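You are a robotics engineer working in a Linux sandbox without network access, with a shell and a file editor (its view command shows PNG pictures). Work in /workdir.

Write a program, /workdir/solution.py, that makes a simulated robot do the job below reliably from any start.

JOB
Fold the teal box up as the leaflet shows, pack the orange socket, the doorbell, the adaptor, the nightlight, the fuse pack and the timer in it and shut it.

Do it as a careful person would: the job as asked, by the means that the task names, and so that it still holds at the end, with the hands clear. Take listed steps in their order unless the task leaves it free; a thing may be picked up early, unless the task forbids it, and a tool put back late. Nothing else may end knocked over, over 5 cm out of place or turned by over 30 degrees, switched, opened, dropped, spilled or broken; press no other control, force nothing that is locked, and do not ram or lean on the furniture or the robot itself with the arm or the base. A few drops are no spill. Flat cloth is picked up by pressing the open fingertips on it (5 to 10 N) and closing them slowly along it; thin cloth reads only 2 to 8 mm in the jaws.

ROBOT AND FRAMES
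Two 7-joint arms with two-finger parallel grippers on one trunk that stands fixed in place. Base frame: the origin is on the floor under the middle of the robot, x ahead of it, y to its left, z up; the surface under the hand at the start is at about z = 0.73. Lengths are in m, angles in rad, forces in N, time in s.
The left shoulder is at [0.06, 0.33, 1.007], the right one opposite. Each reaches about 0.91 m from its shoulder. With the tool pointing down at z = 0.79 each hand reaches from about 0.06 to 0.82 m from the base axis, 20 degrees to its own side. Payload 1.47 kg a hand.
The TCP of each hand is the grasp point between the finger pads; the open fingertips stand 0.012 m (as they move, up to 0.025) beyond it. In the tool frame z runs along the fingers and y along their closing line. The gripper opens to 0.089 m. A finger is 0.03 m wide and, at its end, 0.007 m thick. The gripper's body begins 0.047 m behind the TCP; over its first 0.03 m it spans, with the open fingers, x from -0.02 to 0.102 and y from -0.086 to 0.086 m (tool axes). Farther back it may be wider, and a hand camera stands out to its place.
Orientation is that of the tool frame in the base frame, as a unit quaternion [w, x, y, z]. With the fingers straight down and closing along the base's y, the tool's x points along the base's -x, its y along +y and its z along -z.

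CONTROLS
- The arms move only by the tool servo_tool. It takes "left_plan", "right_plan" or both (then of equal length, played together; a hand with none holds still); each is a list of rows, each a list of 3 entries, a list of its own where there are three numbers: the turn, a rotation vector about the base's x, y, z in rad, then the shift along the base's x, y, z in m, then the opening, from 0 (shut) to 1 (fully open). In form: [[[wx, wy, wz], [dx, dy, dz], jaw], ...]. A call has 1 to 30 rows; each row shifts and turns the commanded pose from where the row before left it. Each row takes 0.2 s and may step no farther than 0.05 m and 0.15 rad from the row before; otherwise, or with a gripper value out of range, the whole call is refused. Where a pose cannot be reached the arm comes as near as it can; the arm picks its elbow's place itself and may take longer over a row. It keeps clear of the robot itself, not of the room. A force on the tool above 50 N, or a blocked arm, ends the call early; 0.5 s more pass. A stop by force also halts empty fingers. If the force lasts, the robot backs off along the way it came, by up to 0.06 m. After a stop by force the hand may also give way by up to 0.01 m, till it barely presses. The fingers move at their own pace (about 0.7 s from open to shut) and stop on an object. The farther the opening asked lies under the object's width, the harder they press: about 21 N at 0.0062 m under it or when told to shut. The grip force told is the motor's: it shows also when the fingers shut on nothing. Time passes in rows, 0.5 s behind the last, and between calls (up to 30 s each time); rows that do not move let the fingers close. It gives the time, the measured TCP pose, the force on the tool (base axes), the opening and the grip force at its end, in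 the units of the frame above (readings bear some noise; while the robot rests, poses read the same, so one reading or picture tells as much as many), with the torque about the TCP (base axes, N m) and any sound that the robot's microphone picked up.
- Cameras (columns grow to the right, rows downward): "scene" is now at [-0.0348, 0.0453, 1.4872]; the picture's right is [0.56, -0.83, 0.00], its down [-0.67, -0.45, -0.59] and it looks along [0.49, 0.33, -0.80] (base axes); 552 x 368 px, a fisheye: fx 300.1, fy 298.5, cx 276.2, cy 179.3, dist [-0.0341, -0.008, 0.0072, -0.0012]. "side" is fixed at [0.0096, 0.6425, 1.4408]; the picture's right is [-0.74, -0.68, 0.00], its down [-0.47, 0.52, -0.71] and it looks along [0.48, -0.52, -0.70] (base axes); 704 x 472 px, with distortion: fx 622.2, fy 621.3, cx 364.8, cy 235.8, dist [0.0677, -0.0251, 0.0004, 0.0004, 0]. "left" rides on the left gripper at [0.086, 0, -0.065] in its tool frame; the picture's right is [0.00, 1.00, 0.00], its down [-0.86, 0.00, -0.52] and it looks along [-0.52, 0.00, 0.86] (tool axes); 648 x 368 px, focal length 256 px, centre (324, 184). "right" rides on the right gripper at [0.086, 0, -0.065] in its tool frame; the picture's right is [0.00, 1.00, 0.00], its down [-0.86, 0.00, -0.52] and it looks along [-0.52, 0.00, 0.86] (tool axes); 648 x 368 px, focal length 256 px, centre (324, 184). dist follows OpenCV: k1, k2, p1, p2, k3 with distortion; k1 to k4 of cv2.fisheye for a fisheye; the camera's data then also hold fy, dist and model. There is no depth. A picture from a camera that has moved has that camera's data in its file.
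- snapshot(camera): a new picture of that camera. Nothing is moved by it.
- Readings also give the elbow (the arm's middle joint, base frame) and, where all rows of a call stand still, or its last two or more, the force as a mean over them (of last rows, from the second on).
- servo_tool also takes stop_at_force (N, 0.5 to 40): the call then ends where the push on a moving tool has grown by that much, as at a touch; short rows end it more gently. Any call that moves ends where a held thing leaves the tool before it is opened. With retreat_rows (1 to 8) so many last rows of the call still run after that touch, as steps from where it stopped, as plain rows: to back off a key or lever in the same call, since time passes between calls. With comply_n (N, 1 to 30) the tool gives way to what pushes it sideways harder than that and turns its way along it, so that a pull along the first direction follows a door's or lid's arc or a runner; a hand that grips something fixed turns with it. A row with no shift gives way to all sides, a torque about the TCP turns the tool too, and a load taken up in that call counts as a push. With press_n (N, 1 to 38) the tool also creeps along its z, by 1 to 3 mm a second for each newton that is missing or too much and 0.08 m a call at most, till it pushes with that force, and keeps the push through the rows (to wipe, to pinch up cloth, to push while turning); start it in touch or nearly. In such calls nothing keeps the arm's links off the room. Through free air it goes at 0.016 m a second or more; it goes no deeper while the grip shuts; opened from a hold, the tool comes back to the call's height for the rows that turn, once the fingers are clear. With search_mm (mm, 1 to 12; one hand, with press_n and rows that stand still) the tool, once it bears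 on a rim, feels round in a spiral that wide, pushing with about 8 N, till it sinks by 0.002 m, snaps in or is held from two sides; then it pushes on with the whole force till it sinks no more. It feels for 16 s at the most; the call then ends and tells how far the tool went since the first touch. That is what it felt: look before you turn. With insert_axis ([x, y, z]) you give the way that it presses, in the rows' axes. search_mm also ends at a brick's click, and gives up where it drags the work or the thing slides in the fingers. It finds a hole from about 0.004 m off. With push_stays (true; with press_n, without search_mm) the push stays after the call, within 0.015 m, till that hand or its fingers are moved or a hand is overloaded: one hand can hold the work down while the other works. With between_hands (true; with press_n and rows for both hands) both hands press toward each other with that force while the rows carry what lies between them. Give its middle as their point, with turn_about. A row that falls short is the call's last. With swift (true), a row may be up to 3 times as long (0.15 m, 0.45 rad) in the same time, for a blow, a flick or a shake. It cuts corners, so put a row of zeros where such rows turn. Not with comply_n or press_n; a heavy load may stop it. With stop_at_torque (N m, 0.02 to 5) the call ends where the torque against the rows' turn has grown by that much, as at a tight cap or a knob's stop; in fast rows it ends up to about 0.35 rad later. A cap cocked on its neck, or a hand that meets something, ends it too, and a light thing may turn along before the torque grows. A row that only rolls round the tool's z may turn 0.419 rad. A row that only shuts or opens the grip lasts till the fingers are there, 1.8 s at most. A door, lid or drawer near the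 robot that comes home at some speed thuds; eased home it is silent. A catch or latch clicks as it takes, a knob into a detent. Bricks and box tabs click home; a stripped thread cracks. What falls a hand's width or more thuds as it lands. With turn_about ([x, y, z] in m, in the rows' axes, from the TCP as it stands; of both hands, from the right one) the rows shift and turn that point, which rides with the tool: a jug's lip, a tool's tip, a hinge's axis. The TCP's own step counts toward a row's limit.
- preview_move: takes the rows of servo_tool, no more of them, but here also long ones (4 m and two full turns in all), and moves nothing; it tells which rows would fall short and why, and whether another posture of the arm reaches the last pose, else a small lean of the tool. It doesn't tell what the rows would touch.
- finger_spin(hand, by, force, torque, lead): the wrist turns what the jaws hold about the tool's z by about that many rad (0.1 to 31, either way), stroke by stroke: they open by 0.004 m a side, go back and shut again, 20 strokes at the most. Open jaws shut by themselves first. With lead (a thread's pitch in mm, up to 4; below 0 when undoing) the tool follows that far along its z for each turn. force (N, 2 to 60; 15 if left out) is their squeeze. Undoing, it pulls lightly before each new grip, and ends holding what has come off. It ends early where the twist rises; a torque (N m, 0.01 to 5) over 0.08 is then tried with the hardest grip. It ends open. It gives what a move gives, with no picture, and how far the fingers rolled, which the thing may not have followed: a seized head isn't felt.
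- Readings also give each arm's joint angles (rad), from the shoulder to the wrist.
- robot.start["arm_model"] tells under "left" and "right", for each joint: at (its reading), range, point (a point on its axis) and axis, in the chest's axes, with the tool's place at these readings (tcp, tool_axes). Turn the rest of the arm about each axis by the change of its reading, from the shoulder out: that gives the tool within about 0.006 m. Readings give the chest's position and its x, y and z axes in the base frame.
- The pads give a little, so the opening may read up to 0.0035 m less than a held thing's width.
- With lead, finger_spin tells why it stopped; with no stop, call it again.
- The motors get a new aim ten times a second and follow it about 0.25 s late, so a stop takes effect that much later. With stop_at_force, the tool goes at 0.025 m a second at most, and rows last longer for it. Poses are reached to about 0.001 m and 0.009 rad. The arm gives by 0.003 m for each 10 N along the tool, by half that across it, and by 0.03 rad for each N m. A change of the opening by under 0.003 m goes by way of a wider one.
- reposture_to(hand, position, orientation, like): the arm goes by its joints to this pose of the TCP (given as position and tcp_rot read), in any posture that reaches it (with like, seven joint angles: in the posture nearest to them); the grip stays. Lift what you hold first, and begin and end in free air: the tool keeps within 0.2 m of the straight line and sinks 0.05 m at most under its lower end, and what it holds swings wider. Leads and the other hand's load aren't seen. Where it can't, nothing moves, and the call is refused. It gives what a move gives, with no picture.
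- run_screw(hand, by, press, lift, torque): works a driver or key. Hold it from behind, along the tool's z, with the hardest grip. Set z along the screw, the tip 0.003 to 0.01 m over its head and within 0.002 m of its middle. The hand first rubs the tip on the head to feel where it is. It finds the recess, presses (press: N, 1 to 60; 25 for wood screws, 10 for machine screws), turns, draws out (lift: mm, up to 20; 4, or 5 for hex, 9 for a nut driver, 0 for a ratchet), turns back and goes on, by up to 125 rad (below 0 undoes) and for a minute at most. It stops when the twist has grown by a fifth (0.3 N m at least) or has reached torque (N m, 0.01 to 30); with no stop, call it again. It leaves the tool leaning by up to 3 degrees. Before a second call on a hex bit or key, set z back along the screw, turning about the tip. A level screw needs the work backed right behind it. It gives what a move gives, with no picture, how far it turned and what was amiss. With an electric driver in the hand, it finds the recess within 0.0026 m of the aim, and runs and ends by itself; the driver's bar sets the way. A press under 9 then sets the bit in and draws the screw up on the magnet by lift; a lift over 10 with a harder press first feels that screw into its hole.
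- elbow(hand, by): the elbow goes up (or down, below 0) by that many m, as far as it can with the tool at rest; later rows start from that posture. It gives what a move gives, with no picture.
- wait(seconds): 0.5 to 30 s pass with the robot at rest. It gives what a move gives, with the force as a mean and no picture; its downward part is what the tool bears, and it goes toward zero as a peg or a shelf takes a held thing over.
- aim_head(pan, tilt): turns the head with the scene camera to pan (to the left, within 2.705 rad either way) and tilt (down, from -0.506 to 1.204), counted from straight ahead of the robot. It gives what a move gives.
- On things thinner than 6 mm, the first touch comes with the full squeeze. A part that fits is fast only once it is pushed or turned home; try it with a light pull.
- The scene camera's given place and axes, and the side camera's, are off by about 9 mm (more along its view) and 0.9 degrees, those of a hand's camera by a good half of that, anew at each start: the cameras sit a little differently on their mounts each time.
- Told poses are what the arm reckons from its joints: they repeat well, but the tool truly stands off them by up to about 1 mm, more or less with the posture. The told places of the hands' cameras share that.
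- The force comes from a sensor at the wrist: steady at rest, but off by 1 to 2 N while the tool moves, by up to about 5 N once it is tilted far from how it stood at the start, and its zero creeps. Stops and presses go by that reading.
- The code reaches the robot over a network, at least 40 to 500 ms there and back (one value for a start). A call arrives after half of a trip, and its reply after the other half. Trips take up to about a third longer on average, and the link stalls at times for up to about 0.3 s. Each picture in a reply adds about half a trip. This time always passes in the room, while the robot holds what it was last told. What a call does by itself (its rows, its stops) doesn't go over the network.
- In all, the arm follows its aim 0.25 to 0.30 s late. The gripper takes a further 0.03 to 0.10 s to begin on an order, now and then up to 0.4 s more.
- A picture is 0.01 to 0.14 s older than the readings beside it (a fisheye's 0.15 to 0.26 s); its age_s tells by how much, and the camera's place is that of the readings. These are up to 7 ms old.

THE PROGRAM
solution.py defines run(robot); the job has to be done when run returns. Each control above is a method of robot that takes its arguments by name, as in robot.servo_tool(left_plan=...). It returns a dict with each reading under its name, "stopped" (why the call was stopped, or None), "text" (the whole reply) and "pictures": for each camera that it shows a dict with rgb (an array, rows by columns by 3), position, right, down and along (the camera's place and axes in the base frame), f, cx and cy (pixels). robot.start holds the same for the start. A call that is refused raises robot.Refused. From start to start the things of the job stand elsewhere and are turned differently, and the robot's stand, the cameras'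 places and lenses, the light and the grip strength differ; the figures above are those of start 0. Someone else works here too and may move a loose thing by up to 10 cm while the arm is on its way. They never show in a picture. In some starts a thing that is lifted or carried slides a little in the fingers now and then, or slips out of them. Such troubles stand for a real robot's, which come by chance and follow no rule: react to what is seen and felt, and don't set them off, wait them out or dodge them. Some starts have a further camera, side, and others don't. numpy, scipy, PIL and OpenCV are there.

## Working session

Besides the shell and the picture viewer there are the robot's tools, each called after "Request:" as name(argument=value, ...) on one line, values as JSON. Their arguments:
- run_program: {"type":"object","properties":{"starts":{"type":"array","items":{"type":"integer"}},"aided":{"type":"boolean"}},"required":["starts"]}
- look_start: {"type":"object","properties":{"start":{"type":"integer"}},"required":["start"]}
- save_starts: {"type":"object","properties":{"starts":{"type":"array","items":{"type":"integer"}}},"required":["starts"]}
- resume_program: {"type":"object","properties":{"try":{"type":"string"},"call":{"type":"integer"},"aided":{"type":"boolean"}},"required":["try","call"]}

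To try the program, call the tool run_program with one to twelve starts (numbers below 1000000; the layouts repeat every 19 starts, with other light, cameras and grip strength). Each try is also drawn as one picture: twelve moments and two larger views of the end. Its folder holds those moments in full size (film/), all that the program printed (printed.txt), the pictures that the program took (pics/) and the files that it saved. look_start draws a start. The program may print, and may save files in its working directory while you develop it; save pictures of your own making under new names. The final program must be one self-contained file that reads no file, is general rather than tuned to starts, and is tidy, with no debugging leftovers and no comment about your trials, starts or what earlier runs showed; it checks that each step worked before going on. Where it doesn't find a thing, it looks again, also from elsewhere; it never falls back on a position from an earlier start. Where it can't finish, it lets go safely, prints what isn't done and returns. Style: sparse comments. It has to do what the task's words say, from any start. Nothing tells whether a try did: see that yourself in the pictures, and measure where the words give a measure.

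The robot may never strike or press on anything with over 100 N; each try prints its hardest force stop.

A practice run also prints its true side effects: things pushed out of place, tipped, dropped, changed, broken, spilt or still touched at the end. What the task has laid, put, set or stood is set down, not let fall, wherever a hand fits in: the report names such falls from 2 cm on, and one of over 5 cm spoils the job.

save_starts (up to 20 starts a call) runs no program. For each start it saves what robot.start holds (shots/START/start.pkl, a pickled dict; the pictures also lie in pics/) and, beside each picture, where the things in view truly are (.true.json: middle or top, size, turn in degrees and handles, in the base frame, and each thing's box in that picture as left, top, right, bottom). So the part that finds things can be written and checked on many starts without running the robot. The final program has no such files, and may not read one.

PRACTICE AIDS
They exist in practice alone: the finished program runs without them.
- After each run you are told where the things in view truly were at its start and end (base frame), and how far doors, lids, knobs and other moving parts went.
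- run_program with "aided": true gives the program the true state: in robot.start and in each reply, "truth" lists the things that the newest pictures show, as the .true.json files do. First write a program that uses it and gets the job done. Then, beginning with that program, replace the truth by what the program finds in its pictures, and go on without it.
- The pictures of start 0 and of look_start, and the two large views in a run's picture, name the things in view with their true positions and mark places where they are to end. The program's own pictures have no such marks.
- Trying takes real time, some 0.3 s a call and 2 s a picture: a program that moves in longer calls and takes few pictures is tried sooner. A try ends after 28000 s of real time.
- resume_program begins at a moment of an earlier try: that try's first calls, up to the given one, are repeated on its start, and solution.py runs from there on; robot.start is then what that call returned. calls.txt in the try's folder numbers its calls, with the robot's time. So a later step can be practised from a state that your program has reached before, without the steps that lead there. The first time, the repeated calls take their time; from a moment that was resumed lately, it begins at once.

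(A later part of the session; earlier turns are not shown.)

Request:
run_program(starts=[19,20,21,23,24,25,27,29,31,32,34,35], aided=true)

```text
start 19: the program ran to its end; ended at 161 s after 89 calls; force stops 1, the hardest at 50 N; side effects: none; picture: runs/043_start19/film.png
truly, at the start (base frame, m): teal box middle [0.36, 0.038, 0.731], turned 174.0 degrees; orange socket middle [0.271, 0.306, 0.74], turned -83.0 degrees; teal box inside top [0.36, 0.037, 0.733], turned 174.0 degrees; doorbell middle [0.373, 0.266, 0.74], turned 12.0 degrees; adaptor middle [0.495, 0.377, 0.74], turned -111.0 degrees; nightlight middle [0.389, 0.363, 0.74], turned 30.0 degrees; fuse pack middle [0.615, 0.217, 0.74], turned 171.0 degrees; timer middle [0.523, 0.249, 0.74], turned 76.0 degrees; teal box left side middle [0.475, 0.025, 0.731], turned to 0.0 degrees (shut 90.0, open 0.0); teal box left front ear middle [0.486, 0.125, 0.731], turned to -0.0 degrees (shut 90.0, open 0.0); teal box left back ear middle [0.464, -0.072, 0.731], turned to 0.0 degrees (shut 90.0, open 0.0); box leaflet middle [0.658, -0.076, 0.863], turned -92.0 degrees; teal box front wall middle [0.371, 0.136, 0.731], turned to -0.0 degrees (shut 90.0, open 0.0); teal box back wall middle [0.349, -0.06, 0.731], turned to -0.0 degrees (shut 90.0, open 0.0); teal box wall top middle [0.374, 0.164, 0.731], turned to -0.0 degrees (shut 90.0, open 0.0); teal box inner wall middle [0.377, 0.191, 0.731], turned to -0.0 degrees (shut 90.0, open 0.0)
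truly, at the end (base frame, m): teal box middle [0.453, -0.002, 0.732], turned 178.0 degrees; orange socket middle [0.311, 0.411, 0.74], turned 45.0 degrees; teal box inside top [0.453, -0.004, 0.733], turned 178.0 degrees; doorbell middle [0.4, 0.275, 0.74], turned 0.0 degrees; adaptor middle [0.495, 0.377, 0.74], turned -111.0 degrees; nightlight middle [0.389, 0.363, 0.74], turned 30.0 degrees; fuse pack middle [0.639, 0.29, 0.74], turned 180.0 degrees; timer middle [0.543, 0.289, 0.74], turned 90.0 degrees; teal box right side middle [0.337, 0.002, 0.732], turned to -0.0 degrees (shut 90.0, open 0.0); teal box left side middle [0.569, -0.006, 0.732], turned to -0.0 degrees (shut 90.0, open 0.0); teal box right back ear middle [0.334, -0.096, 0.732], turned to 0.1 degrees (shut 90.0, open 0.0); teal box left front ear middle [0.572, 0.094, 0.732], turned to 0.0 degrees (shut 90.0, open 0.0); teal box left back ear middle [0.566, -0.104, 0.732], turned to 0.0 degrees (shut 90.0, open 0.0); teal box right front ear middle [0.34, 0.102, 0.732], turned to 0.0 degrees (shut 90.0, open 0.0); box leaflet middle [0.706, -0.083, 0.863], turned -97.0 degrees; teal box front wall middle [0.456, 0.097, 0.732], turned to 0.0 degrees (shut 90.0, open 0.0)
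truly, parts that move: teal box left side turns from 90 (shut) to 0 (open) degrees: 0 at the start, 0 to 0 on the way, -0 at the end; teal box left front ear turns from 90 (shut) to 0 (open) degrees: -0 at the start, -0 to -0 on the way, 0 at the end; teal box left back ear turns from 90 (shut) to 0 (open) degrees: 0 at the start, 0 to 0 on the way, 0 at the end; teal box front wall turns from 90 (shut) to 0 (open) degrees: -0 at the start, -0 to -0 on the way, 0 at the end; teal box back wall turns from 90 (shut) to 0 (open) degrees: -0 at the start, -0 to -0 on the way, -0 at the end; teal box wall top turns from 90 (shut) to 0 (open) degrees: -0 at the start, -0 to -0 on the way, -0 at the end; teal box inner wall turns from 90 (shut) to 0 (open) degrees: -0 at the start, -0 to -0 on the way, 0 at the end; teal box left lid wing turns from 90 (shut) to 0 (open) degrees: 0 at the start, 0 to 0 on the way, 0 at the end

start 20: the program ran to its end; ended at 977 s after 356 calls; force stops 0; side effects: none; picture: runs/043_start20/film.png
truly, at the start (base frame, m): teal box middle [0.466, -0.061, 0.731], turned -180.0 degrees; orange socket middle [0.256, 0.146, 0.74], turned 95.0 degrees; teal box inside top [0.466, -0.063, 0.733], turned -180.0 degrees; doorbell middle [0.585, 0.172, 0.74], turned -174.0 degrees; adaptor middle [0.315, 0.355, 0.74], turned 157.0 degrees; nightlight middle [0.612, 0.281, 0.74], turned -25.0 degrees; fuse pack middle [0.394, 0.261, 0.74], turned -86.0 degrees; timer middle [0.385, 0.186, 0.74], turned -177.0 degrees; teal box front wall middle [0.466, 0.037, 0.731], turned to -0.0 degrees (shut 90.0, open 0.0); teal box wall top middle [0.466, 0.065, 0.731], turned to -0.0 degrees (shut 90.0, open 0.0); teal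 box inner wall middle [0.466, 0.093, 0.731], turned to -0.0 degrees (shut 90.0, open 0.0); teal box right front ear middle [0.35, 0.038, 0.731], turned to -0.0 degrees (shut 90.0, open 0.0); teal box left front ear middle [0.582, 0.039, 0.731], turned to -0.0 degrees (shut 90.0, open 0.0); teal box right side middle [0.35, -0.062, 0.731], turned to 0.0 degrees (shut 90.0, open 0.0); teal box left side middle [0.582, -0.061, 0.731], turned to 0.0 degrees (shut 90.0, open 0.0); teal box back wall middle [0.467, -0.16, 0.731], turned to -0.0 degrees (shut 90.0, open 0.0)
truly, at the end (base frame, m): teal box left lid wing middle [0.379, 0.085, 0.762], turned to 87.7 degrees (shut 90.0, open 0.0); teal box right lid wing middle [0.38, -0.09, 0.762], turned to 87.7 degrees (shut 90.0, open 0.0); teal box left side middle [0.375, 0.089, 0.756], turned to 89.2 degrees (shut 90.0, open 0.0); teal box right side middle [0.376, -0.094, 0.756], turned to 89.2 degrees (shut 90.0, open 0.0); teal box lid middle [0.383, -0.002, 0.781], turned to 92.5 degrees (shut 90.0, open 0.0); teal box wall top middle [0.304, -0.003, 0.781], turned to 80.7 degrees (shut 90.0, open 0.0); teal box lid flap middle [0.313, -0.003, 0.76], turned to 87.2 degrees (shut 90.0, open 0.0); teal box inner wall middle [0.308, -0.003, 0.757], turned to 98.4 degrees (shut 90.0, open 0.0); teal box front wall middle [0.301, -0.003, 0.756], turned to 89.5 degrees (shut 90.0, open 0.0); teal box back wall middle [0.451, -0.002, 0.756], turned to 87.5 degrees (shut 90.0, open 0.0); box leaflet middle [0.731, -0.136, 0.863], turned -86.0 degrees
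truly, parts that move: teal box front wall turns from 90 (shut) to 0 (open) degrees: -0 at the start, -0 to 90.8 on the way, 89.5 at the end; teal box wall top turns from 90 (shut) to 0 (open) degrees: -0 at the start, -0 to 97.7 on the way, 80.7 at the end; teal box inner wall turns from 90 (shut) to 0 (open) degrees: -0 at the start, -0 to 108.6 on the way, 98.4 at the end; teal box right front ear turns from 90 (shut) to 0 (open) degrees: -0 at the start, -3.5 to 147.1 on the way, 89.6 at the end; teal box left front ear turns from 90 (shut) to 0 (open) degrees: -0 at the start, -2.9 to 144.1 on the way, 89.6 at the end; teal box right side turns from 90 (shut) to 0 (open) degrees: 0 at the start, 0 to 137.1 on the way, 89.2 at the end; teal box left side turns from 90 (shut) to 0 (open) degrees: 0 at the start, 0 to 136.6 on the way, 89.2 at the end; teal box back wall turns from 90 (shut) to 0 (open) degrees: -0 at the start, -0.6 to 90.5 on the way, 87.5 at the end

start 21: the program ran to its end; ended at 531 s after 227 calls; force stops 0; side effects: pk box front is still touched; pk box inner is still touched; picture: runs/043_start21/film.png
truly, at the start (base frame, m): teal box middle [0.483, -0.193, 0.731], turned 179.0 degrees; orange socket middle [0.496, 0.066, 0.74], turned -170.0 degrees; teal box inside top [0.483, -0.195, 0.733], turned 179.0 degrees; doorbell middle [0.564, 0.179, 0.74], turned 115.0 degrees; adaptor middle [0.726, 0.12, 0.74], turned 20.0 degrees; nightlight middle [0.711, -0.037, 0.74], turned -155.0 degrees; fuse pack middle [0.386, 0.167, 0.74], turned 161.0 degrees; timer middle [0.611, 0.03, 0.74], turned -99.0 degrees; teal box front wall middle [0.484, -0.094, 0.731], turned to -0.0 degrees (shut 90.0, open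 0.0); teal box wall top middle [0.485, -0.066, 0.731], turned to -0.0 degrees (shut 90.0, open 0.0); teal box right side middle [0.367, -0.191, 0.731], turned to 0.0 degrees (shut 90.0, open 0.0); teal box right front ear middle [0.368, -0.091, 0.731], turned to -0.0 degrees (shut 90.0, open 0.0); teal box back wall middle [0.481, -0.292, 0.731], turned to -0.0 degrees (shut 90.0, open 0.0); teal box inner wall middle [0.485, -0.039, 0.731], turned to -0.0 degrees (shut 90.0, open 0.0); teal box left side middle [0.599, -0.195, 0.731], turned to 0.0 degrees (shut 90.0, open 0.0); teal box left front ear middle [0.6, -0.095, 0.731], turned to -0.0 degrees (shut 90.0, open 0.0)
truly, at the end (base frame, m): teal box middle [0.359, -0.031, 0.799], turned 180.0 degrees; orange socket middle [0.64, 0.276, 0.74], turned 90.0 degrees; teal box inside top [0.359, -0.031, 0.801], turned 180.0 degrees; doorbell middle [0.564, 0.275, 0.74], turned 90.0 degrees; adaptor middle [0.723, 0.275, 0.74], turned 90.0 degrees; nightlight middle [0.706, 0.35, 0.74], turned -90.0 degrees; teal box wall top middle [0.359, 0.055, 0.791], turned to 81.4 degrees (shut 90.0, open 0.0); teal box inner wall middle [0.359, 0.038, 0.775], turned to 99.0 degrees (shut 90.0, open 0.0); teal box front wall middle [0.359, 0.042, 0.77], turned to 89.6 degrees (shut 90.0, open 0.0); teal box left front ear middle [0.422, 0.039, 0.773], turned to 89.6 degrees (shut 90.0, open 0.0); teal box left lid wing middle [0.456, -0.075, 0.966], turned to 55.5 degrees (shut 90.0, open 0.0); teal box left side middle [0.451, -0.015, 0.818], turned to 89.2 degrees (shut 90.0, open 0.0); teal box right side middle [0.267, -0.015, 0.818], turned to 88.8 degrees (shut 90.0, open 0.0); teal box lid flap middle [0.359,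 -0.086, 1.053], turned to 1.2 degrees (shut 90.0, open 0.0); teal box lid middle [0.359, -0.09, 0.964], turned to 7.7 degrees (shut 90.0, open 0.0); teal box left back ear middle [0.423, -0.068, 0.861], turned to 95.6 degrees (shut 90.0, open 0.0)
truly, parts that move: teal box front wall turns from 90 (shut) to 0 (open) degrees: -0 at the start, -0 to 90.9 on the way, 89.6 at the end; teal box wall top turns from 90 (shut) to 0 (open) degrees: -0 at the start, -0 to 97.9 on the way, 81.4 at the end; teal box right side turns from 90 (shut) to 0 (open) degrees: 0 at the start, 0 to 137.9 on the way, 88.8 at the end; teal box right front ear turns from 90 (shut) to 0 (open) degrees: -0 at the start, -4.8 to 145.4 on the way, 89.6 at the end; teal box back wall turns from 90 (shut) to 0 (open) degrees: -0 at the start, -0.5 to 0.6 on the way, -0.1 at the end; teal box inner wall turns from 90 (shut) to 0 (open) degrees: -0 at the start, -0 to 108.8 on the way, 99 at the end; teal box left side turns from 90 (shut) to 0 (open) degrees: 0 at the start, 0 to 134.9 on the way, 89.2 at the end; teal box left front ear turns from 90 (shut) to 0 (open) degrees: -0 at the start, -0.7 to 145.4 on the way, 89.6 at the end

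start 23: the program ran to its end; ended at 504 s after 221 calls; force stops 0; side effects: pk box front is still touched; pk box inner is still touched; picture: runs/043_start23/film.png
truly, at the start (base frame, m): teal box middle [0.539, -0.127, 0.731], turned 147.0 degrees; orange socket middle [0.551, 0.262, 0.74], turned -50.0 degrees; teal box inside top [0.538, -0.128, 0.733], turned 147.0 degrees; doorbell middle [0.409, 0.042, 0.74], turned -148.0 degrees; adaptor middle [0.755, 0.212, 0.74], turned 138.0 degrees; nightlight middle [0.673, 0.072, 0.74], turned 28.0 degrees; fuse pack middle [0.562, 0.126, 0.74], turned -159.0 degrees; timer middle [0.472, 0.143, 0.74], turned 2.0 degrees; teal box right back ear middle [0.388, -0.145, 0.731], turned to 0.0 degrees (shut 90.0, open 0.0); teal box back wall middle [0.484, -0.209, 0.731], turned to -0.0 degrees (shut 90.0, open 0.0); teal box right side middle [0.442, -0.063, 0.731], turned to 0.0 degrees (shut 90.0, open 0.0); teal box right lid wing middle [0.343, -0.232, 0.731], turned to 0.0 degrees (shut 90.0, open 0.0); teal box lid middle [0.433, -0.288, 0.731], turned to -0.0 degrees (shut 90.0, open 0.0); teal box left back ear middle [0.582, -0.273, 0.731], turned to 0.0 degrees (shut 90.0, open 0.0); teal box right front ear middle [0.497, 0.02, 0.731], turned to -0.0 degrees (shut 90.0, open 0.0); teal box front wall middle [0.593, -0.044, 0.731], turned to -0.0 degrees (shut 90.0, open 0.0)
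truly, at the end (base frame, m): teal box middle [0.358, -0.032, 0.799], turned 180.0 degrees; orange socket middle [0.58, 0.29, 0.74], turned 0.0 degrees; teal box inside top [0.358, -0.032, 0.802], turned 180.0 degrees; adaptor middle [0.723, 0.274, 0.74], turned 90.0 degrees; nightlight middle [0.678, 0.35, 0.74], turned 90.0 degrees; fuse pack middle [0.565, 0.366, 0.74], turned 90.0 degrees; teal box wall top middle [0.359, 0.055, 0.792], turned to 81.0 degrees (shut 90.0, open 0.0); teal box inner wall middle [0.359, 0.037, 0.776], turned to 99.4 degrees (shut 90.0, open 0.0); teal box front wall middle [0.359, 0.041, 0.771], turned to 89.6 degrees (shut 90.0, open 0.0); teal box left front ear middle [0.422, 0.039, 0.774], turned to 89.6 degrees (shut 90.0, open 0.0); teal box left lid wing middle [0.454, -0.075, 0.968], turned to 55.2 degrees (shut 90.0, open 0.0); teal box left side middle [0.45, -0.017, 0.819], turned to 88.8 degrees (shut 90.0, open 0.0); teal box right side middle [0.266, -0.015, 0.818], turned to 88.8 degrees (shut 90.0, open 0.0); teal box lid flap middle [0.356, -0.086, 1.054], turned to 1.2 degrees (shut 90.0, open 0.0); teal box lid middle [0.357, -0.09, 0.965], turned to 6.4 degrees (shut 90.0, open 0.0); teal box right back ear middle [0.293, -0.067, 0.862], turned to 96.1 degrees (shut 90.0, open 0.0)
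truly, parts that move: teal box right back ear turns from 90 (shut) to 0 (open) degrees: 0 at the start, -5.4 to 161.7 on the way, 96.1 at the end; teal box back wall turns from 90 (shut) to 0 (open) degrees: -0 at the start, -0.5 to 0.3 on the way, -0 at the end; teal box right side turns from 90 (shut) to 0 (open) degrees: 0 at the start, 0 to 138.2 on the way, 88.8 at the end; teal box right lid wing turns from 90 (shut) to 0 (open) degrees: 0 at the start, 0 to 0.2 on the way, 0.2 at the end; teal box lid turns from 90 (shut) to 0 (open) degrees: -0 at the start, -0.3 to 18.4 on the way, 6.4 at the end; teal box left back ear turns from 90 (shut) to 0 (open) degrees: 0 at the start, -0.4 to 158.5 on the way, 94.6 at the end; teal box right front ear turns from 90 (shut) to 0 (open) degrees: -0 at the start, -5.2 to 145.8 on the way, 89.6 at the end; teal box front wall turns from 90 (shut) to 0 (open) degrees: -0 at the start, -0 to 90.6 on the way, 89.6 at the end

start 24: the program ran to its end; ended at 479 s after 211 calls; force stops 0; side effects: pk box front is still touched; pk box inner is still touched; picture: runs/043_start24/film.png
truly, at the start (base frame, m): teal box middle [0.459, -0.228, 0.731], turned -148.0 degrees; orange socket middle [0.62, 0.209, 0.74], turned 11.0 degrees; teal box inside top [0.46, -0.229, 0.733], turned -148.0 degrees; doorbell middle [0.399, 0.097, 0.74], turned -127.0 degrees; adaptor middle [0.619, 0.091, 0.74], turned 102.0 degrees; nightlight middle [0.35, -0.037, 0.74], turned -87.0 degrees; fuse pack middle [0.483, 0.017, 0.74], turned -74.0 degrees; timer middle [0.612, 0.003, 0.74], turned 32.0 degrees; teal box front wall middle [0.406, -0.144, 0.731], turned to -0.0 degrees (shut 90.0, open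 0.0); teal box wall top middle [0.391, -0.121, 0.731], turned to -0.0 degrees (shut 90.0, open 0.0); teal box inner wall middle [0.377, -0.097, 0.731], turned to -0.0 degrees (shut 90.0, open 0.0); teal box right side middle [0.36, -0.29, 0.731], turned to 0.0 degrees (shut 90.0, open 0.0); teal box right front ear middle [0.307, -0.205, 0.731], turned to -0.0 degrees (shut 90.0, open 0.0); teal box left side middle [0.557, -0.166, 0.731], turned to 0.0 degrees (shut 90.0, open 0.0); teal box left front ear middle [0.504, -0.081, 0.731], turned to -0.0 degrees (shut 90.0, open 0.0); teal box back wall middle [0.511, -0.311, 0.731], turned to -0.0 degrees (shut 90.0, open 0.0)
truly, at the end (base frame, m): teal box middle [0.359, -0.031, 0.798], turned 180.0 degrees; orange socket middle [0.626, 0.275, 0.74], turned 0.0 degrees; teal box inside top [0.359, -0.031, 0.801], turned 180.0 degrees; nightlight middle [0.348, 0.365, 0.74], turned -90.0 degrees; fuse pack middle [0.489, 0.35, 0.74], turned -90.0 degrees; timer middle [0.725, 0.334, 0.74], turned 90.0 degrees; teal box wall top middle [0.359, 0.056, 0.791], turned to 82.2 degrees (shut 90.0, open 0.0); teal box inner wall middle [0.359, 0.038, 0.775], turned to 98.3 degrees (shut 90.0, open 0.0); teal box front wall middle [0.359, 0.042, 0.77], turned to 89.6 degrees (shut 90.0, open 0.0); teal box left front ear middle [0.422, 0.04, 0.773], turned to 89.6 degrees (shut 90.0, open 0.0); teal box left lid wing middle [0.455, -0.076, 0.967], turned to 55.4 degrees (shut 90.0, open 0.0); teal box left side middle [0.451, -0.016, 0.818], turned to 88.8 degrees (shut 90.0, open 0.0); teal box right side middle [0.267, -0.014, 0.817], turned to 88.9 degrees (shut 90.0, open 0.0); teal box lid flap middle [0.357, -0.087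, 1.053], turned to 1.2 degrees (shut 90.0, open 0.0); teal box lid middle [0.358, -0.09, 0.964], turned to 7.7 degrees (shut 90.0, open 0.0); teal box left back ear middle [0.423, -0.067, 0.861], turned to 95.7 degrees (shut 90.0, open 0.0)
truly, parts that move: teal box front wall turns from 90 (shut) to 0 (open) degrees: -0 at the start, -0 to 90.9 on the way, 89.6 at the end; teal box wall top turns from 90 (shut) to 0 (open) degrees: -0 at the start, -0 to 97.2 on the way, 82.2 at the end; teal box inner wall turns from 90 (shut) to 0 (open) degrees: -0 at the start, -0 to 108.6 on the way, 98.3 at the end; teal box right side turns from 90 (shut) to 0 (open) degrees: 0 at the start, 0 to 138.3 on the way, 88.9 at the end; teal box right front ear turns from 90 (shut) to 0 (open) degrees: -0 at the start, -5.4 to 147.1 on the way, 89.6 at the end; teal box left side turns from 90 (shut) to 0 (open) degrees: 0 at the start, 0 to 134.1 on the way, 88.8 at the end; teal box left front ear turns from 90 (shut) to 0 (open) degrees: -0 at the start, -0.1 to 148.5 on the way, 89.6 at the end; teal box back wall turns from 90 (shut) to 0 (open) degrees: -0 at the start, -0.4 to 0.3 on the way, 0 at the end

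start 25: the program ran to its end; ended at 890 s after 400 calls; force stops 0; side effects: none; picture: runs/043_start25/film.png
truly, at the start (base frame, m): teal box middle [0.382, -0.167, 0.731], turned 179.0 degrees; orange socket middle [0.26, 0.193, 0.74], turned -70.0 degrees; teal box inside top [0.382, -0.169, 0.733], turned 179.0 degrees; doorbell middle [0.545, 0.189, 0.74], turned 46.0 degrees; adaptor middle [0.508, 0.034, 0.74], turned 57.0 degrees; nightlight middle [0.356, 0.257, 0.74], turned 153.0 degrees; fuse pack middle [0.456, 0.155, 0.74], turned -68.0 degrees; timer middle [0.368, 0.155, 0.74], turned 133.0 degrees; teal box left front ear middle [0.501, -0.07, 0.731], turned to -0.0 degrees (shut 90.0, open 0.0); teal box front wall middle [0.385, -0.068, 0.731], turned to -0.0 degrees (shut 90.0, open 0.0); teal box wall top middle [0.386, -0.041, 0.731], turned to -0.0 degrees (shut 90.0, open 0.0); teal box left side middle [0.498, -0.17, 0.731], turned to 0.0 degrees (shut 90.0, open 0.0); teal box inner wall middle [0.386, -0.013, 0.731], turned to -0.0 degrees (shut 90.0, open 0.0); box leaflet middle [0.714, -0.131, 0.863], turned -105.0 degrees; teal box left back ear middle [0.496, -0.268, 0.731], turned to 0.0 degrees (shut 90.0, open 0.0); teal box back wall middle [0.38, -0.266, 0.731], turned to -0.0 degrees (shut 90.0, open 0.0)
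truly, at the end (base frame, m): teal box left lid wing middle [0.374, 0.086, 0.762], turned to 87.7 degrees (shut 90.0, open 0.0); teal box right lid wing middle [0.375, -0.089, 0.762], turned to 87.7 degrees (shut 90.0, open 0.0); teal box left side middle [0.37, 0.091, 0.756], turned to 89.3 degrees (shut 90.0, open 0.0); teal box right side middle [0.371, -0.093, 0.756], turned to 89.3 degrees (shut 90.0, open 0.0); teal box lid middle [0.378, -0.001, 0.78], turned to 92.7 degrees (shut 90.0, open 0.0); teal box wall top middle [0.299, -0.001, 0.781], turned to 77.0 degrees (shut 90.0, open 0.0); teal box lid flap middle [0.308, -0.001, 0.76], turned to 87.0 degrees (shut 90.0, open 0.0); teal box inner wall middle [0.303, -0.001, 0.758], turned to 101.9 degrees (shut 90.0, open 0.0); teal box back wall middle [0.446, -0.001, 0.756], turned to 87.4 degrees (shut 90.0, open 0.0); teal box front wall middle [0.296, -0.001, 0.756], turned to 89.6 degrees (shut 90.0, open 0.0); box leaflet middle [0.714, -0.131, 0.863], turned -105.0 degrees
truly, parts that move: teal box left front ear turns from 90 (shut) to 0 (open) degrees: -0 at the start, -2.3 to 147.2 on the way, 89.6 at the end; teal box front wall turns from 90 (shut) to 0 (open) degrees: -0 at the start, -0 to 90.6 on the way, 89.6 at the end; teal box wall top turns from 90 (shut) to 0 (open) degrees: -0 at the start, -0 to 97.1 on the way, 77 at the end; teal box left side turns from 90 (shut) to 0 (open) degrees: 0 at the start, 0 to 136.2 on the way, 89.3 at the end; teal box inner wall turns from 90 (shut) to 0 (open) degrees: -0 at the start, -0 to 109.7 on the way, 101.9 at the end; teal box left back ear turns from 90 (shut) to 0 (open) degrees: 0 at the start, -2.4 to 156.8 on the way, 89.7 at the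 end; teal box back wall turns from 90 (shut) to 0 (open) degrees: -0 at the start, -0.4 to 90.3 on the way, 87.4 at the end; teal box right side turns from 90 (shut) to 0 (open) degrees: 0 at the start, 0 to 136.6 on the way, 89.3 at the end

start 27: the program ran to its end; ended at 908 s after 364 calls; force stops 0; side effects: none; picture: runs/043_start27/film.png
truly, at the start (base frame, m): teal box middle [0.486, -0.1, 0.731], turned -175.0 degrees; orange socket middle [0.351, 0.178, 0.74], turned -78.0 degrees; teal box inside top [0.486, -0.102, 0.733], turned -175.0 degrees; doorbell middle [0.588, 0.111, 0.74], turned -89.0 degrees; adaptor middle [0.427, 0.145, 0.74], turned 151.0 degrees; nightlight middle [0.709, 0.194, 0.74], turned -143.0 degrees; fuse pack middle [0.473, 0.288, 0.74], turned -175.0 degrees; timer middle [0.54, 0.338, 0.74], turned 21.0 degrees; teal box front wall middle [0.478, -0.002, 0.731], turned to -0.0 degrees (shut 90.0, open 0.0); teal box right side middle [0.371, -0.111, 0.731], turned to 0.0 degrees (shut 90.0, open 0.0); teal box wall top middle [0.475, 0.026, 0.731], turned to -0.0 degrees (shut 90.0, open 0.0); teal box right front ear middle [0.362, -0.011, 0.731], turned to -0.0 degrees (shut 90.0, open 0.0); teal box back wall middle [0.495, -0.199, 0.731], turned to -0.0 degrees (shut 90.0, open 0.0); teal box inner wall middle [0.473, 0.053, 0.731], turned to -0.0 degrees (shut 90.0, open 0.0); teal box right back ear middle [0.379, -0.208, 0.731], turned to 0.0 degrees (shut 90.0, open 0.0); teal box left side middle [0.602, -0.09, 0.731], turned to 0.0 degrees (shut 90.0, open 0.0)
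truly, at the end (base frame, m): teal box inside top [0.378, 0.003, 0.733], turned -89.0 degrees; teal box left lid wing middle [0.38, 0.091, 0.762], turned to 87.7 degrees (shut 90.0, open 0.0); teal box right lid wing middle [0.382, -0.085, 0.762], turned to 87.7 degrees (shut 90.0, open 0.0); teal box left side middle [0.376, 0.095, 0.756], turned to 89.2 degrees (shut 90.0, open 0.0); teal box right side middle [0.378, -0.089, 0.756], turned to 89.2 degrees (shut 90.0, open 0.0); teal box lid middle [0.384, 0.003, 0.78], turned to 92.3 degrees (shut 90.0, open 0.0); teal box wall top middle [0.306, 0.002, 0.781], turned to 81.8 degrees (shut 90.0, open 0.0); teal box lid flap middle [0.314, 0.002, 0.76], turned to 87.5 degrees (shut 90.0, open 0.0); teal box inner wall middle [0.31, 0.002, 0.757], turned to 97.3 degrees (shut 90.0, open 0.0); teal box front wall middle [0.302, 0.002, 0.756], turned to 89.5 degrees (shut 90.0, open 0.0); teal box back wall middle [0.452, 0.004, 0.756], turned to 87.8 degrees (shut 90.0, open 0.0); box leaflet middle [0.765, -0.094, 0.863], turned -83.0 degrees
truly, parts that move: teal box front wall turns from 90 (shut) to 0 (open) degrees: -0 at the start, -0 to 90.8 on the way, 89.5 at the end; teal box right side turns from 90 (shut) to 0 (open) degrees: 0 at the start, 0 to 136.3 on the way, 89.2 at the end; teal box wall top turns from 90 (shut) to 0 (open) degrees: -0 at the start, -0.1 to 97.2 on the way, 81.8 at the end; teal box right front ear turns from 90 (shut) to 0 (open) degrees: -0 at the start, -2.4 to 147.5 on the way, 89.6 at the end; teal box back wall turns from 90 (shut) to 0 (open) degrees: -0 at the start, -0.6 to 90.5 on the way, 87.8 at the end; teal box inner wall turns from 90 (shut) to 0 (open) degrees: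 -0 at the start, -0 to 109.1 on the way, 97.3 at the end; teal box right back ear turns from 90 (shut) to 0 (open) degrees: 0 at the start, -2.6 to 158.4 on the way, 90.2 at the end; teal box left side turns from 90 (shut) to 0 (open) degrees: 0 at the start, 0 to 135.5 on the way, 89.2 at the end

start 29: the program ran to its end; ended at 492 s after 198 calls; force stops 0; side effects: pk box front is still touched; pk box inner is still touched; picture: runs/043_start29/film.png
truly, at the start (base frame, m): teal box middle [0.503, -0.128, 0.731], turned 173.0 degrees; orange socket middle [0.591, 0.26, 0.74], turned -87.0 degrees; teal box inside top [0.503, -0.129, 0.733], turned 173.0 degrees; doorbell middle [0.399, 0.191, 0.74], turned -49.0 degrees; adaptor middle [0.675, 0.129, 0.74], turned -55.0 degrees; nightlight middle [0.5, 0.157, 0.74], turned 149.0 degrees; fuse pack middle [0.524, 0.28, 0.74], turned 18.0 degrees; timer middle [0.578, 0.112, 0.74], turned -17.0 degrees; teal box back wall middle [0.492, -0.226, 0.731], turned to -0.0 degrees (shut 90.0, open 0.0); teal box right side middle [0.388, -0.114, 0.731], turned to 0.0 degrees (shut 90.0, open 0.0); teal box right back ear middle [0.377, -0.212, 0.731], turned to 0.0 degrees (shut 90.0, open 0.0); teal box front wall middle [0.514, -0.03, 0.731], turned to -0.0 degrees (shut 90.0, open 0.0); teal box left side middle [0.618, -0.141, 0.731], turned to 0.0 degrees (shut 90.0, open 0.0); teal box lid middle [0.481, -0.319, 0.731], turned to 0.0 degrees (shut 90.0, open 0.0); teal box right front ear middle [0.399, -0.015, 0.731], turned to -0.0 degrees (shut 90.0, open 0.0); teal box left back ear middle [0.607, -0.239, 0.731], turned to 0.0 degrees (shut 90.0, open 0.0)
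truly, at the end (base frame, m): teal box middle [0.361, -0.031, 0.8], turned -180.0 degrees; orange socket middle [0.656, 0.275, 0.74], turned 0.0 degrees; teal box inside top [0.361, -0.031, 0.802], turned -180.0 degrees; doorbell middle [0.4, 0.275, 0.74], turned 0.0 degrees; adaptor middle [0.677, 0.35, 0.74], turned -90.0 degrees; nightlight middle [0.483, 0.357, 0.74], turned 134.0 degrees; fuse pack middle [0.524, 0.28, 0.74], turned 18.0 degrees; timer middle [0.588, 0.357, 0.74], turned 135.0 degrees; teal box wall top middle [0.361, 0.056, 0.792], turned to 82.1 degrees (shut 90.0, open 0.0); teal box inner wall middle [0.361, 0.038, 0.776], turned to 98.3 degrees (shut 90.0, open 0.0); teal box front wall middle [0.361, 0.042, 0.771], turned to 89.6 degrees (shut 90.0, open 0.0); teal box left front ear middle [0.424, 0.04, 0.774], turned to 89.6 degrees (shut 90.0, open 0.0); teal box left lid wing middle [0.458, -0.072, 0.968], turned to 55.4 degrees (shut 90.0, open 0.0); teal box right side middle [0.269, -0.015, 0.818], turned to 88.9 degrees (shut 90.0, open 0.0); teal box left side middle [0.453, -0.015, 0.819], turned to 88.8 degrees (shut 90.0, open 0.0); teal box lid flap middle [0.36, -0.083, 1.054], turned to 1.1 degrees (shut 90.0, open 0.0)
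truly, parts that move: teal box back wall turns from 90 (shut) to 0 (open) degrees: -0 at the start, -0.4 to 0.9 on the way, -0 at the end; teal box right side turns from 90 (shut) to 0 (open) degrees: 0 at the start, 0 to 138.2 on the way, 88.9 at the end; teal box right back ear turns from 90 (shut) to 0 (open) degrees: 0 at the start, -5.3 to 159.7 on the way, 95.2 at the end; teal box front wall turns from 90 (shut) to 0 (open) degrees: -0 at the start, -0 to 90.9 on the way, 89.6 at the end; teal box left side turns from 90 (shut) to 0 (open) degrees: 0 at the start, 0 to 135.7 on the way, 88.8 at the end; teal box lid turns from 90 (shut) to 0 (open) degrees: 0 at the start, -0.3 to 18.2 on the way, 5.8 at the end; teal box right front ear turns from 90 (shut) to 0 (open) degrees: -0 at the start, -5.1 to 145.2 on the way, 89.6 at the end; teal box left back ear turns from 90 (shut) to 0 (open) degrees: 0 at the start, -1.8 to 161.8 on the way, 96.8 at the end

start 31: the program ran to its end; ended at 3 s after 5 calls; force stops 0; side effects: none; picture: runs/043_start31/film.png
truly, at the start (base frame, m): teal box middle [0.525, -0.052, 0.731], turned -143.0 degrees; orange socket middle [0.406, 0.305, 0.74], turned 152.0 degrees; teal box inside top [0.526, -0.054, 0.733], turned -143.0 degrees; doorbell middle [0.426, 0.188, 0.74], turned 75.0 degrees; adaptor middle [0.531, 0.188, 0.74], turned -94.0 degrees; nightlight middle [0.677, 0.277, 0.74], turned 83.0 degrees; fuse pack middle [0.506, 0.318, 0.74], turned -30.0 degrees; timer middle [0.634, 0.158, 0.74], turned -35.0 degrees; teal box front wall middle [0.465, 0.026, 0.731], turned to -0.0 degrees (shut 90.0, open 0.0); teal box right side middle [0.432, -0.123, 0.731], turned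 to 0.0 degrees (shut 90.0, open 0.0); teal box right front ear middle [0.372, -0.044, 0.731], turned to -0.0 degrees (shut 90.0, open 0.0); teal box wall top middle [0.448, 0.048, 0.731], turned to -0.0 degrees (shut 90.0, open 0.0); teal box inner wall middle [0.431, 0.07, 0.731], turned to -0.0 degrees (shut 90.0, open 0.0); teal box back wall middle [0.585, -0.131, 0.731], turned to -0.0 degrees (shut 90.0, open 0.0); teal box right back ear middle [0.492, -0.201, 0.731], turned to 0.0 degrees (shut 90.0, open 0.0); teal box left side middle [0.617, 0.018, 0.731], turned to 0.0 degrees (shut 90.0, open 0.0)
truly, at the end (base frame, m): teal box middle [0.525, -0.052, 0.731], turned -143.0 degrees; orange socket middle [0.406, 0.305, 0.74], turned 152.0 degrees; teal box inside top [0.526, -0.054, 0.733], turned -143.0 degrees; doorbell middle [0.426, 0.188, 0.74], turned 75.0 degrees; adaptor middle [0.531, 0.188, 0.74], turned -94.0 degrees; nightlight middle [0.677, 0.277, 0.74], turned 83.0 degrees; fuse pack middle [0.506, 0.318, 0.74], turned -30.0 degrees; timer middle [0.634, 0.158, 0.74], turned -35.0 degrees; teal box right side middle [0.432, -0.123, 0.731], turned to 0.0 degrees (shut 90.0, open 0.0); teal box right front ear middle [0.372, -0.044, 0.731], turned to -0.0 degrees (shut 90.0, open 0.0); teal box front wall middle [0.465, 0.026, 0.731], turned to -0.0 degrees (shut 90.0, open 0.0); teal box wall top middle [0.448, 0.048, 0.731], turned to -0.0 degrees (shut 90.0, open 0.0); teal box right back ear middle [0.492, -0.201, 0.731], turned to 0.0 degrees (shut 90.0, open 0.0); teal box inner wall middle [0.431, 0.07, 0.731], turned to -0.0 degrees (shut 90.0, open 0.0); teal box back wall middle [0.585, -0.131, 0.731], turned to -0.0 degrees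 (shut 90.0, open 0.0); teal box left side middle [0.617, 0.018, 0.731], turned to 0.0 degrees (shut 90.0, open 0.0)
truly, parts that move: teal box front wall turns from 90 (shut) to 0 (open) degrees: -0 at the start, -0 to -0 on the way, -0 at the end; teal box right side turns from 90 (shut) to 0 (open) degrees: 0 at the start, 0 to 0 on the way, 0 at the end; teal box right front ear turns from 90 (shut) to 0 (open) degrees: -0 at the start, -0 to -0 on the way, -0 at the end; teal box wall top turns from 90 (shut) to 0 (open) degrees: -0 at the start, -0 to -0 on the way, -0 at the end; teal box inner wall turns from 90 (shut) to 0 (open) degrees: -0 at the start, -0 to -0 on the way, -0 at the end; teal box back wall turns from 90 (shut) to 0 (open) degrees: -0 at the start, -0 to -0 on the way, -0 at the end; teal box right back ear turns from 90 (shut) to 0 (open) degrees: 0 at the start, 0 to 0 on the way, 0 at the end; teal box left side turns from 90 (shut) to 0 (open) degrees: 0 at the start, 0 to 0 on the way, 0 at the end

start 32: the program ran to its end; ended at 320 s after 147 calls; force stops 0; side effects: none; picture: runs/043_start32/film.png
truly, at the start (base frame, m): teal box middle [0.41, -0.159, 0.732], turned -157.0 degrees; orange socket middle [0.334, 0.068, 0.74], turned -52.0 degrees; teal box inside top [0.411, -0.16, 0.733], turned -157.0 degrees; doorbell middle [0.49, 0.074, 0.74], turned -61.0 degrees; adaptor middle [0.481, 0.16, 0.74], turned -17.0 degrees; nightlight middle [0.54, 0.254, 0.74], turned -79.0 degrees; fuse pack middle [0.382, 0.199, 0.74], turned 5.0 degrees; timer middle [0.576, 0.052, 0.74], turned 31.0 degrees; teal box left side middle [0.517, -0.114, 0.732], turned to -0.0 degrees (shut 90.0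, open 0.0); teal box front wall middle [0.372, -0.068, 0.732], turned to -0.0 degrees (shut 90.0, open 0.0); teal box back wall middle [0.448, -0.25, 0.732], turned to -0.1 degrees (shut 90.0, open 0.0); teal box left front ear middle [0.479, -0.022, 0.732], turned to -0.0 degrees (shut 90.0, open 0.0); teal box wall top middle [0.361, -0.042, 0.732], turned to 0.0 degrees (shut 90.0, open 0.0); teal box left back ear middle [0.555, -0.205, 0.732], turned to -0.0 degrees (shut 90.0, open 0.0); teal box inner wall middle [0.351, -0.017, 0.732], turned to 0.0 degrees (shut 90.0, open 0.0); teal box right side middle [0.303, -0.203, 0.732], turned to -0.0 degrees (shut 90.0, open 0.0)
truly, at the end (base frame, m): teal box middle [0.375, 0.0, 0.731], turned -179.0 degrees; orange socket middle [0.31, 0.274, 0.74], turned -90.0 degrees; teal box inside top [0.375, -0.002, 0.733], turned -179.0 degrees; doorbell middle [0.626, 0.277, 0.74], turned -91.0 degrees; adaptor middle [0.481, 0.311, 0.74], turned 135.0 degrees; nightlight middle [0.54, 0.254, 0.74], turned -79.0 degrees; fuse pack middle [0.386, 0.275, 0.74], turned 0.0 degrees; timer middle [0.709, 0.275, 0.74], turned 90.0 degrees; teal box left back ear middle [0.444, -0.067, 0.76], turned to 96.4 degrees (shut 90.0, open 0.0); teal box inner wall middle [0.373, 0.154, 0.732], turned to 0.0 degrees (shut 90.0, open 0.0); teal box back wall middle [0.376, -0.099, 0.731], turned to -0.0 degrees (shut 90.0, open 0.0); teal box wall top middle [0.374, 0.126, 0.732], turned to -0.0 degrees (shut 90.0, open 0.0); teal box lid middle [0.377, -0.193, 0.732], turned to 0.0 degrees (shut 90.0, open 0.0); teal box front wall middle [0.374, 0.098, 0.732], turned to 0.0 degrees (shut 90.0, open 0.0); teal box right front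 ear middle [0.308, 0.076, 0.76], turned to 77.5 degrees (shut 90.0, open 0.0); teal box left front ear middle [0.442, 0.079, 0.76], turned to 75.1 degrees (shut 90.0, open 0.0)
truly, parts that move: teal box left side turns from 90 (shut) to 0 (open) degrees: -0 at the start, -0 to 135.6 on the way, 81.2 at the end; teal box front wall turns from 90 (shut) to 0 (open) degrees: -0 at the start, -0 to 0.1 on the way, 0 at the end; teal box back wall turns from 90 (shut) to 0 (open) degrees: -0.1 at the start, -0.7 to 0.1 on the way, -0 at the end; teal box left front ear turns from 90 (shut) to 0 (open) degrees: -0 at the start, -1.5 to 144.5 on the way, 75.1 at the end; teal box wall top turns from 90 (shut) to 0 (open) degrees: 0 at the start, 0 to 0 on the way, -0 at the end; teal box left back ear turns from 90 (shut) to 0 (open) degrees: -0 at the start, -1.6 to 160.9 on the way, 96.4 at the end; teal box inner wall turns from 90 (shut) to 0 (open) degrees: 0 at the start, 0 to 0 on the way, 0 at the end; teal box right side turns from 90 (shut) to 0 (open) degrees: -0 at the start, -0 to 137.1 on the way, 82.1 at the end

start 34: the program ran to its end; ended at 987 s after 398 calls; force stops 0; side effects: pk box back is still touched; pk box lid is still touched; picture: runs/043_start34/film.png
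truly, at the start (base frame, m): teal box middle [0.343, -0.042, 0.731], turned 170.0 degrees; orange socket middle [0.301, 0.166, 0.743], turned 61.0 degrees; teal box inside top [0.343, -0.043, 0.733], turned 170.0 degrees; doorbell middle [0.36, 0.364, 0.74], turned -77.0 degrees; adaptor middle [0.226, 0.138, 0.74], turned -162.0 degrees; nightlight middle [0.5, 0.165, 0.74], turned -63.0 degrees; fuse pack middle [0.417, 0.244, 0.74], turned -154.0 degrees; timer middle [0.624, 0.219, 0.74], turned 176.0 degrees; teal box left front ear middle [0.474, 0.038, 0.732], turned to -0.0 degrees (shut 90.0, open 0.0); teal box left side middle [0.457, -0.061, 0.732], turned to -0.0 degrees (shut 90.0, open 0.0); teal box front wall middle [0.359, 0.056, 0.732], turned to 0.0 degrees (shut 90.0, open 0.0); box leaflet middle [0.706, -0.06, 0.863], turned -81.0 degrees; teal box wall top middle [0.364, 0.083, 0.732], turned to -0.0 degrees (shut 90.0, open 0.0); teal box inner wall middle [0.368, 0.11, 0.731], turned to -0.0 degrees (shut 90.0, open 0.0); teal box left back ear middle [0.441, -0.158, 0.731], turned to 0.0 degrees (shut 90.0, open 0.0); teal box back wall middle [0.326, -0.139, 0.731], turned to -0.0 degrees (shut 90.0, open 0.0)
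truly, at the end (base frame, m): teal box middle [0.342, 0.002, 0.731], turned -89.0 degrees; teal box lid middle [0.351, 0.002, 0.799], turned to 76.5 degrees (shut 90.0, open 0.0); teal box back wall middle [0.417, 0.003, 0.756], turned to 88.3 degrees (shut 90.0, open 0.0); teal box lid flap middle [0.281, 0.001, 0.797], turned to 95.1 degrees (shut 90.0, open 0.0); teal box wall top middle [0.271, 0.001, 0.781], turned to 80.8 degrees (shut 90.0, open 0.0); teal box right back ear middle [0.413, -0.062, 0.757], turned to 90.7 degrees (shut 90.0, open 0.0); teal box inner wall middle [0.275, 0.001, 0.757], turned to 98.2 degrees (shut 90.0, open 0.0); teal box left lid wing middle [0.342, 0.09, 0.781], turned to 87.1 degrees (shut 90.0, open 0.0); teal box right lid wing middle [0.344, -0.086, 0.781], turned to 87.1 degrees (shut 90.0, open 0.0); teal box front wall middle [0.268, 0.001, 0.756], turned to 89.5 degrees (shut 90.0, open 0.0); teal box left side middle [0.341, 0.094, 0.756], turned to 88.7 degrees (shut 90.0, open 0.0); teal box right side middle [0.343, -0.09, 0.756], turned to 88.7 degrees (shut 90.0, open 0.0); teal box right front ear middle [0.272, -0.062, 0.757], turned to 89.6 degrees (shut 90.0, open 0.0); box leaflet middle [0.687, -0.061, 0.863], turned -76.0 degrees
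truly, parts that move: teal box left front ear turns from 90 (shut) to 0 (open) degrees: -0 at the start, -4.2 to 141.8 on the way, 89.6 at the end; teal box left side turns from 90 (shut) to 0 (open) degrees: -0 at the start, -0 to 137.5 on the way, 88.7 at the end; teal box front wall turns from 90 (shut) to 0 (open) degrees: 0 at the start, 0 to 90.7 on the way, 89.5 at the end; teal box wall top turns from 90 (shut) to 0 (open) degrees: -0 at the start, -0 to 97.1 on the way, 80.8 at the end; teal box inner wall turns from 90 (shut) to 0 (open) degrees: -0 at the start, -0 to 109.7 on the way, 98.2 at the end; teal box left back ear turns from 90 (shut) to 0 (open) degrees: 0 at the start, -4.3 to 163.8 on the way, 90.5 at the end; teal box back wall turns from 90 (shut) to 0 (open) degrees: -0 at the start, -0.3 to 90.5 on the way, 88.3 at the end; teal box left lid wing turns from 90 (shut) to 0 (open) degrees: 0 at the start, 0 to 107.7 on the way, 87.1 at the end

start 35: the program ran to its end; ended at 307 s after 184 calls; force stops 0; side effects: none; picture: runs/043_start35/film.png
truly, at the start (base frame, m): teal box middle [0.402, 0.022, 0.731], turned -154.0 degrees; orange socket middle [0.325, 0.209, 0.74], turned -152.0 degrees; teal box inside top [0.403, 0.02, 0.733], turned -154.0 degrees; doorbell middle [0.557, 0.164, 0.74], turned -104.0 degrees; adaptor middle [0.645, 0.248, 0.74], turned 165.0 degrees; nightlight middle [0.278, 0.352, 0.74], turned 3.0 degrees; fuse pack middle [0.504, 0.29, 0.74], turned 30.0 degrees; timer middle [0.438, 0.189, 0.743], turned -67.0 degrees; teal box back wall middle [0.445, -0.067, 0.731], turned to -0.0 degrees (shut 90.0, open 0.0); teal box right side middle [0.298, -0.029, 0.731],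 turned to 0.0 degrees (shut 90.0, open 0.0); teal box right back ear middle [0.341, -0.118, 0.731], turned to 0.0 degrees (shut 90.0, open 0.0); teal box front wall middle [0.358, 0.11, 0.731], turned to -0.0 degrees (shut 90.0, open 0.0); teal box lid middle [0.486, -0.151, 0.731], turned to 0.0 degrees (shut 90.0, open 0.0); teal box left side middle [0.506, 0.073, 0.731], turned to -0.0 degrees (shut 90.0, open 0.0); teal box left back ear middle [0.549, -0.016, 0.731], turned to 0.0 degrees (shut 90.0, open 0.0); teal box right front ear middle [0.254, 0.06, 0.731], turned to -0.0 degrees (shut 90.0, open 0.0)
truly, at the end (base frame, m): teal box middle [0.402, 0.022, 0.731], turned -154.0 degrees; orange socket middle [0.356, 0.276, 0.74], turned -135.0 degrees; teal box inside top [0.403, 0.02, 0.733], turned -154.0 degrees; doorbell middle [0.557, 0.164, 0.74], turned -104.0 degrees; adaptor middle [0.618, 0.274, 0.74], turned -90.0 degrees; nightlight middle [0.31, 0.356, 0.74], turned 0.0 degrees; fuse pack middle [0.504, 0.29, 0.74], turned 30.0 degrees; timer middle [0.438, 0.189, 0.743], turned -67.0 degrees; teal box inner wall middle [0.334, 0.16, 0.731], turned to 0.0 degrees (shut 90.0, open 0.0); teal box wall top middle [0.346, 0.135, 0.731], turned to -0.0 degrees (shut 90.0, open 0.0); teal box left front ear middle [0.462, 0.162, 0.731], turned to -0.0 degrees (shut 90.0, open 0.0); teal box right lid wing middle [0.393, -0.2, 0.731], turned to 0.0 degrees (shut 90.0, open 0.0); teal box front wall middle [0.358, 0.11, 0.731], turned to -0.0 degrees (shut 90.0, open 0.0); teal box right back ear middle [0.341, -0.118, 0.731], turned to 0.0 degrees (shut 90.0, open 0.0); teal box lid middle [0.486, -0.151, 0.731], turned to 0.0 degrees (shut 90.0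, open 0.0); teal box back wall middle [0.445, -0.067, 0.731], turned to -0.0 degrees (shut 90.0, open 0.0)
truly, parts that move: teal box back wall turns from 90 (shut) to 0 (open) degrees: -0 at the start, -0 to -0 on the way, -0 at the end; teal box right side turns from 90 (shut) to 0 (open) degrees: 0 at the start, 0 to 0 on the way, 0 at the end; teal box right back ear turns from 90 (shut) to 0 (open) degrees: 0 at the start, 0 to 0 on the way, 0 at the end; teal box front wall turns from 90 (shut) to 0 (open) degrees: -0 at the start, -0 to -0 on the way, -0 at the end; teal box lid turns from 90 (shut) to 0 (open) degrees: 0 at the start, 0 to 0 on the way, 0 at the end; teal box left side turns from 90 (shut) to 0 (open) degrees: -0 at the start, -0 to -0 on the way, -0 at the end; teal box left back ear turns from 90 (shut) to 0 (open) degrees: 0 at the start, 0 to 0 on the way, 0 at the end; teal box right front ear turns from 90 (shut) to 0 (open) degrees: -0 at the start, -0 to -0 on the way, -0 at the end
```

```bash
cd /workdir; for s in 19 21 23 24 29 31 32 34 35; do echo "## $s"; grep -v '^   spot' runs/043_start$s/log.txt | tail -n 3 | cut -c1-420; done
```

```text
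## 19
   NOT DONE
[85 160] lift_sides:952 |l [128.9   0.4  43.6] e[0. 0. 0.] F[-0.5  0.4  0.1] g44.9 |r [-128.3   -1.7   42.8] e[0. 0. 0.] F[ 0.4  0.1 -0.1] g43.9 || stops so far: 1, the hardest at 50 N || stopped in row 9 (left hand): the force on the tool passed its limit at 50 N (the readings are from after the stop); the commanded pose is now the measured one
== FAILED Failed('a move was stopped: stopped in row 9 (left hand): the force on the tool passed its limit at 50 N (the readings are from after the stop); the commanded pose is now the measured one')
## 21
[222 528] fold_wings:1161 |r [-42.9 -56.7 283.5] e[ 0.2  0.4 -0.8] F[ 0.8 -0.7  0.8] g2.7
[223 530] fold_wings:1162 |r [-28.4 -35.8 292.1] e[0. 0. 0.] F[ 0.4 -0.8  0.3] g19.9 || right hand out of reach, approached as far as the arm can: row 5 (row 5: joint 1 at its end (1 is at the shoulder); short by 0.021 m and 0.0 rad)
== FAILED Failed('the right hand cannot reach its place')
## 23
[216 502] fold_wings:1161 |r [-49.  -59.6 283.9] e[-0.9  0.1 -0.4] F[-0.4 -0.2  0.7] g2.9
[217 504] fold_wings:1162 |r [-35.1 -37.2 292. ] e[0. 0. 0.] F[-0.5 -0.1 -0.2] g20.0 || right hand out of reach, approached as far as the arm can: row 5 (row 5: joint 1 at its end (1 is at the shoulder); short by 0.021 m and 0.0 rad)
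== FAILED Failed('the right hand cannot reach its place')
## 24
[206 477] fold_wings:1161 |r [  7.2 -58.7 283.7] e[-0.1 -0.3 -0.4] F[ 0.9 -0.1  1. ] g2.7
[207 479] fold_wings:1162 |r [ 21.9 -39.1 290.9] e[0. 0. 0.] F[ 0.6 -0.7  1.1] g20.0 || right hand out of reach, approached as far as the arm can: row 5 (row 5: joint 1 at its end (1 is at the shoulder); short by 0.023 m and 0.0 rad)
== FAILED Failed('the right hand cannot reach its place')
## 29
[193 489] fold_wings:1161 |r [ 11.9 -57.4 284.4] e[-0.4  0.3  0.1] F[0.  0.4 0.4] g2.8
[194 491] fold_wings:1162 |r [ 26.9 -36.8 291.5] e[0. 0. 0.] F[0.4 0.2 0. ] g19.9 || right hand out of reach, approached as far as the arm can: row 5 (row 5: joint 1 at its end (1 is at the shoulder); short by 0.021 m and 0.0 rad)
== FAILED Failed('the right hand cannot reach its place')
## 31
== 0 look over the table call 0 t 0
[1 3] survey:640 |l [398.9 326.7 306.8] e[0. 0. 0.] F[-0.1  0.1 -0.4] g0.0 |r [447.5 -73.3 275.8] e[27.3 55.1  3.2] F[-0.3  0.   0. ] g0.0 || left hand out of reach, approached as far as the arm can: row 10 (row 10: the arm would meet the robot's body; short by 0.001 m and 0.052 rad)
== FAILED Failed('the left hand cannot reach its place')
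## 32
== 6 fold and lock the front wall call 142 t 314
[143 319] fold_front:1044 |l [  0.5 175.3 144.4] e[  0.5 -27.3  43.6] F[ 0.1 -0.3  0. ] g0.0 |r [  40.6 -131.5  140.6] e[0. 0. 0.] F[ 0.1 -0.5 -0.6] g40.5 || right hand out of reach, approached as far as the arm can: row 20 (row 20: joint 6, 7 at its end (1 is at the shoulder); short by 0.003 m and 0.122 rad)
== FAILED Failed('the right hand cannot reach its place')
## 34
[393 983] tuck_flap:1254 |l [  6.9 105.9  89.9] e[-0.4 -0.4  0.2] F[ 0.1 -0.1 -0.4] g0.0
[394 985] tuck_flap:1255 |l [  1.3  62.3 128.5] e[0. 0. 0.] F[-0.  -0.1 -0.1] g0.0 || left hand out of reach, approached as far as the arm can: row 6 (row 6: the arm would meet the other arm; short by 0.014 m and 0.105 rad)
== FAILED Failed('the left hand cannot reach its place')
## 35
[179 303] set_down:799 |l [ 67.3 249.4  31.9] e[ 0.  -0.2  0. ] F[-0.2  0.3  0.1] g41.1
[180 305] set_down:800 |l [ 66.7 249.8  59.9] e[-0.5  0.2  0. ] F[-0.3  0.1  0. ] g41.1
== FAILED Failed('the table could not be cleared')
```

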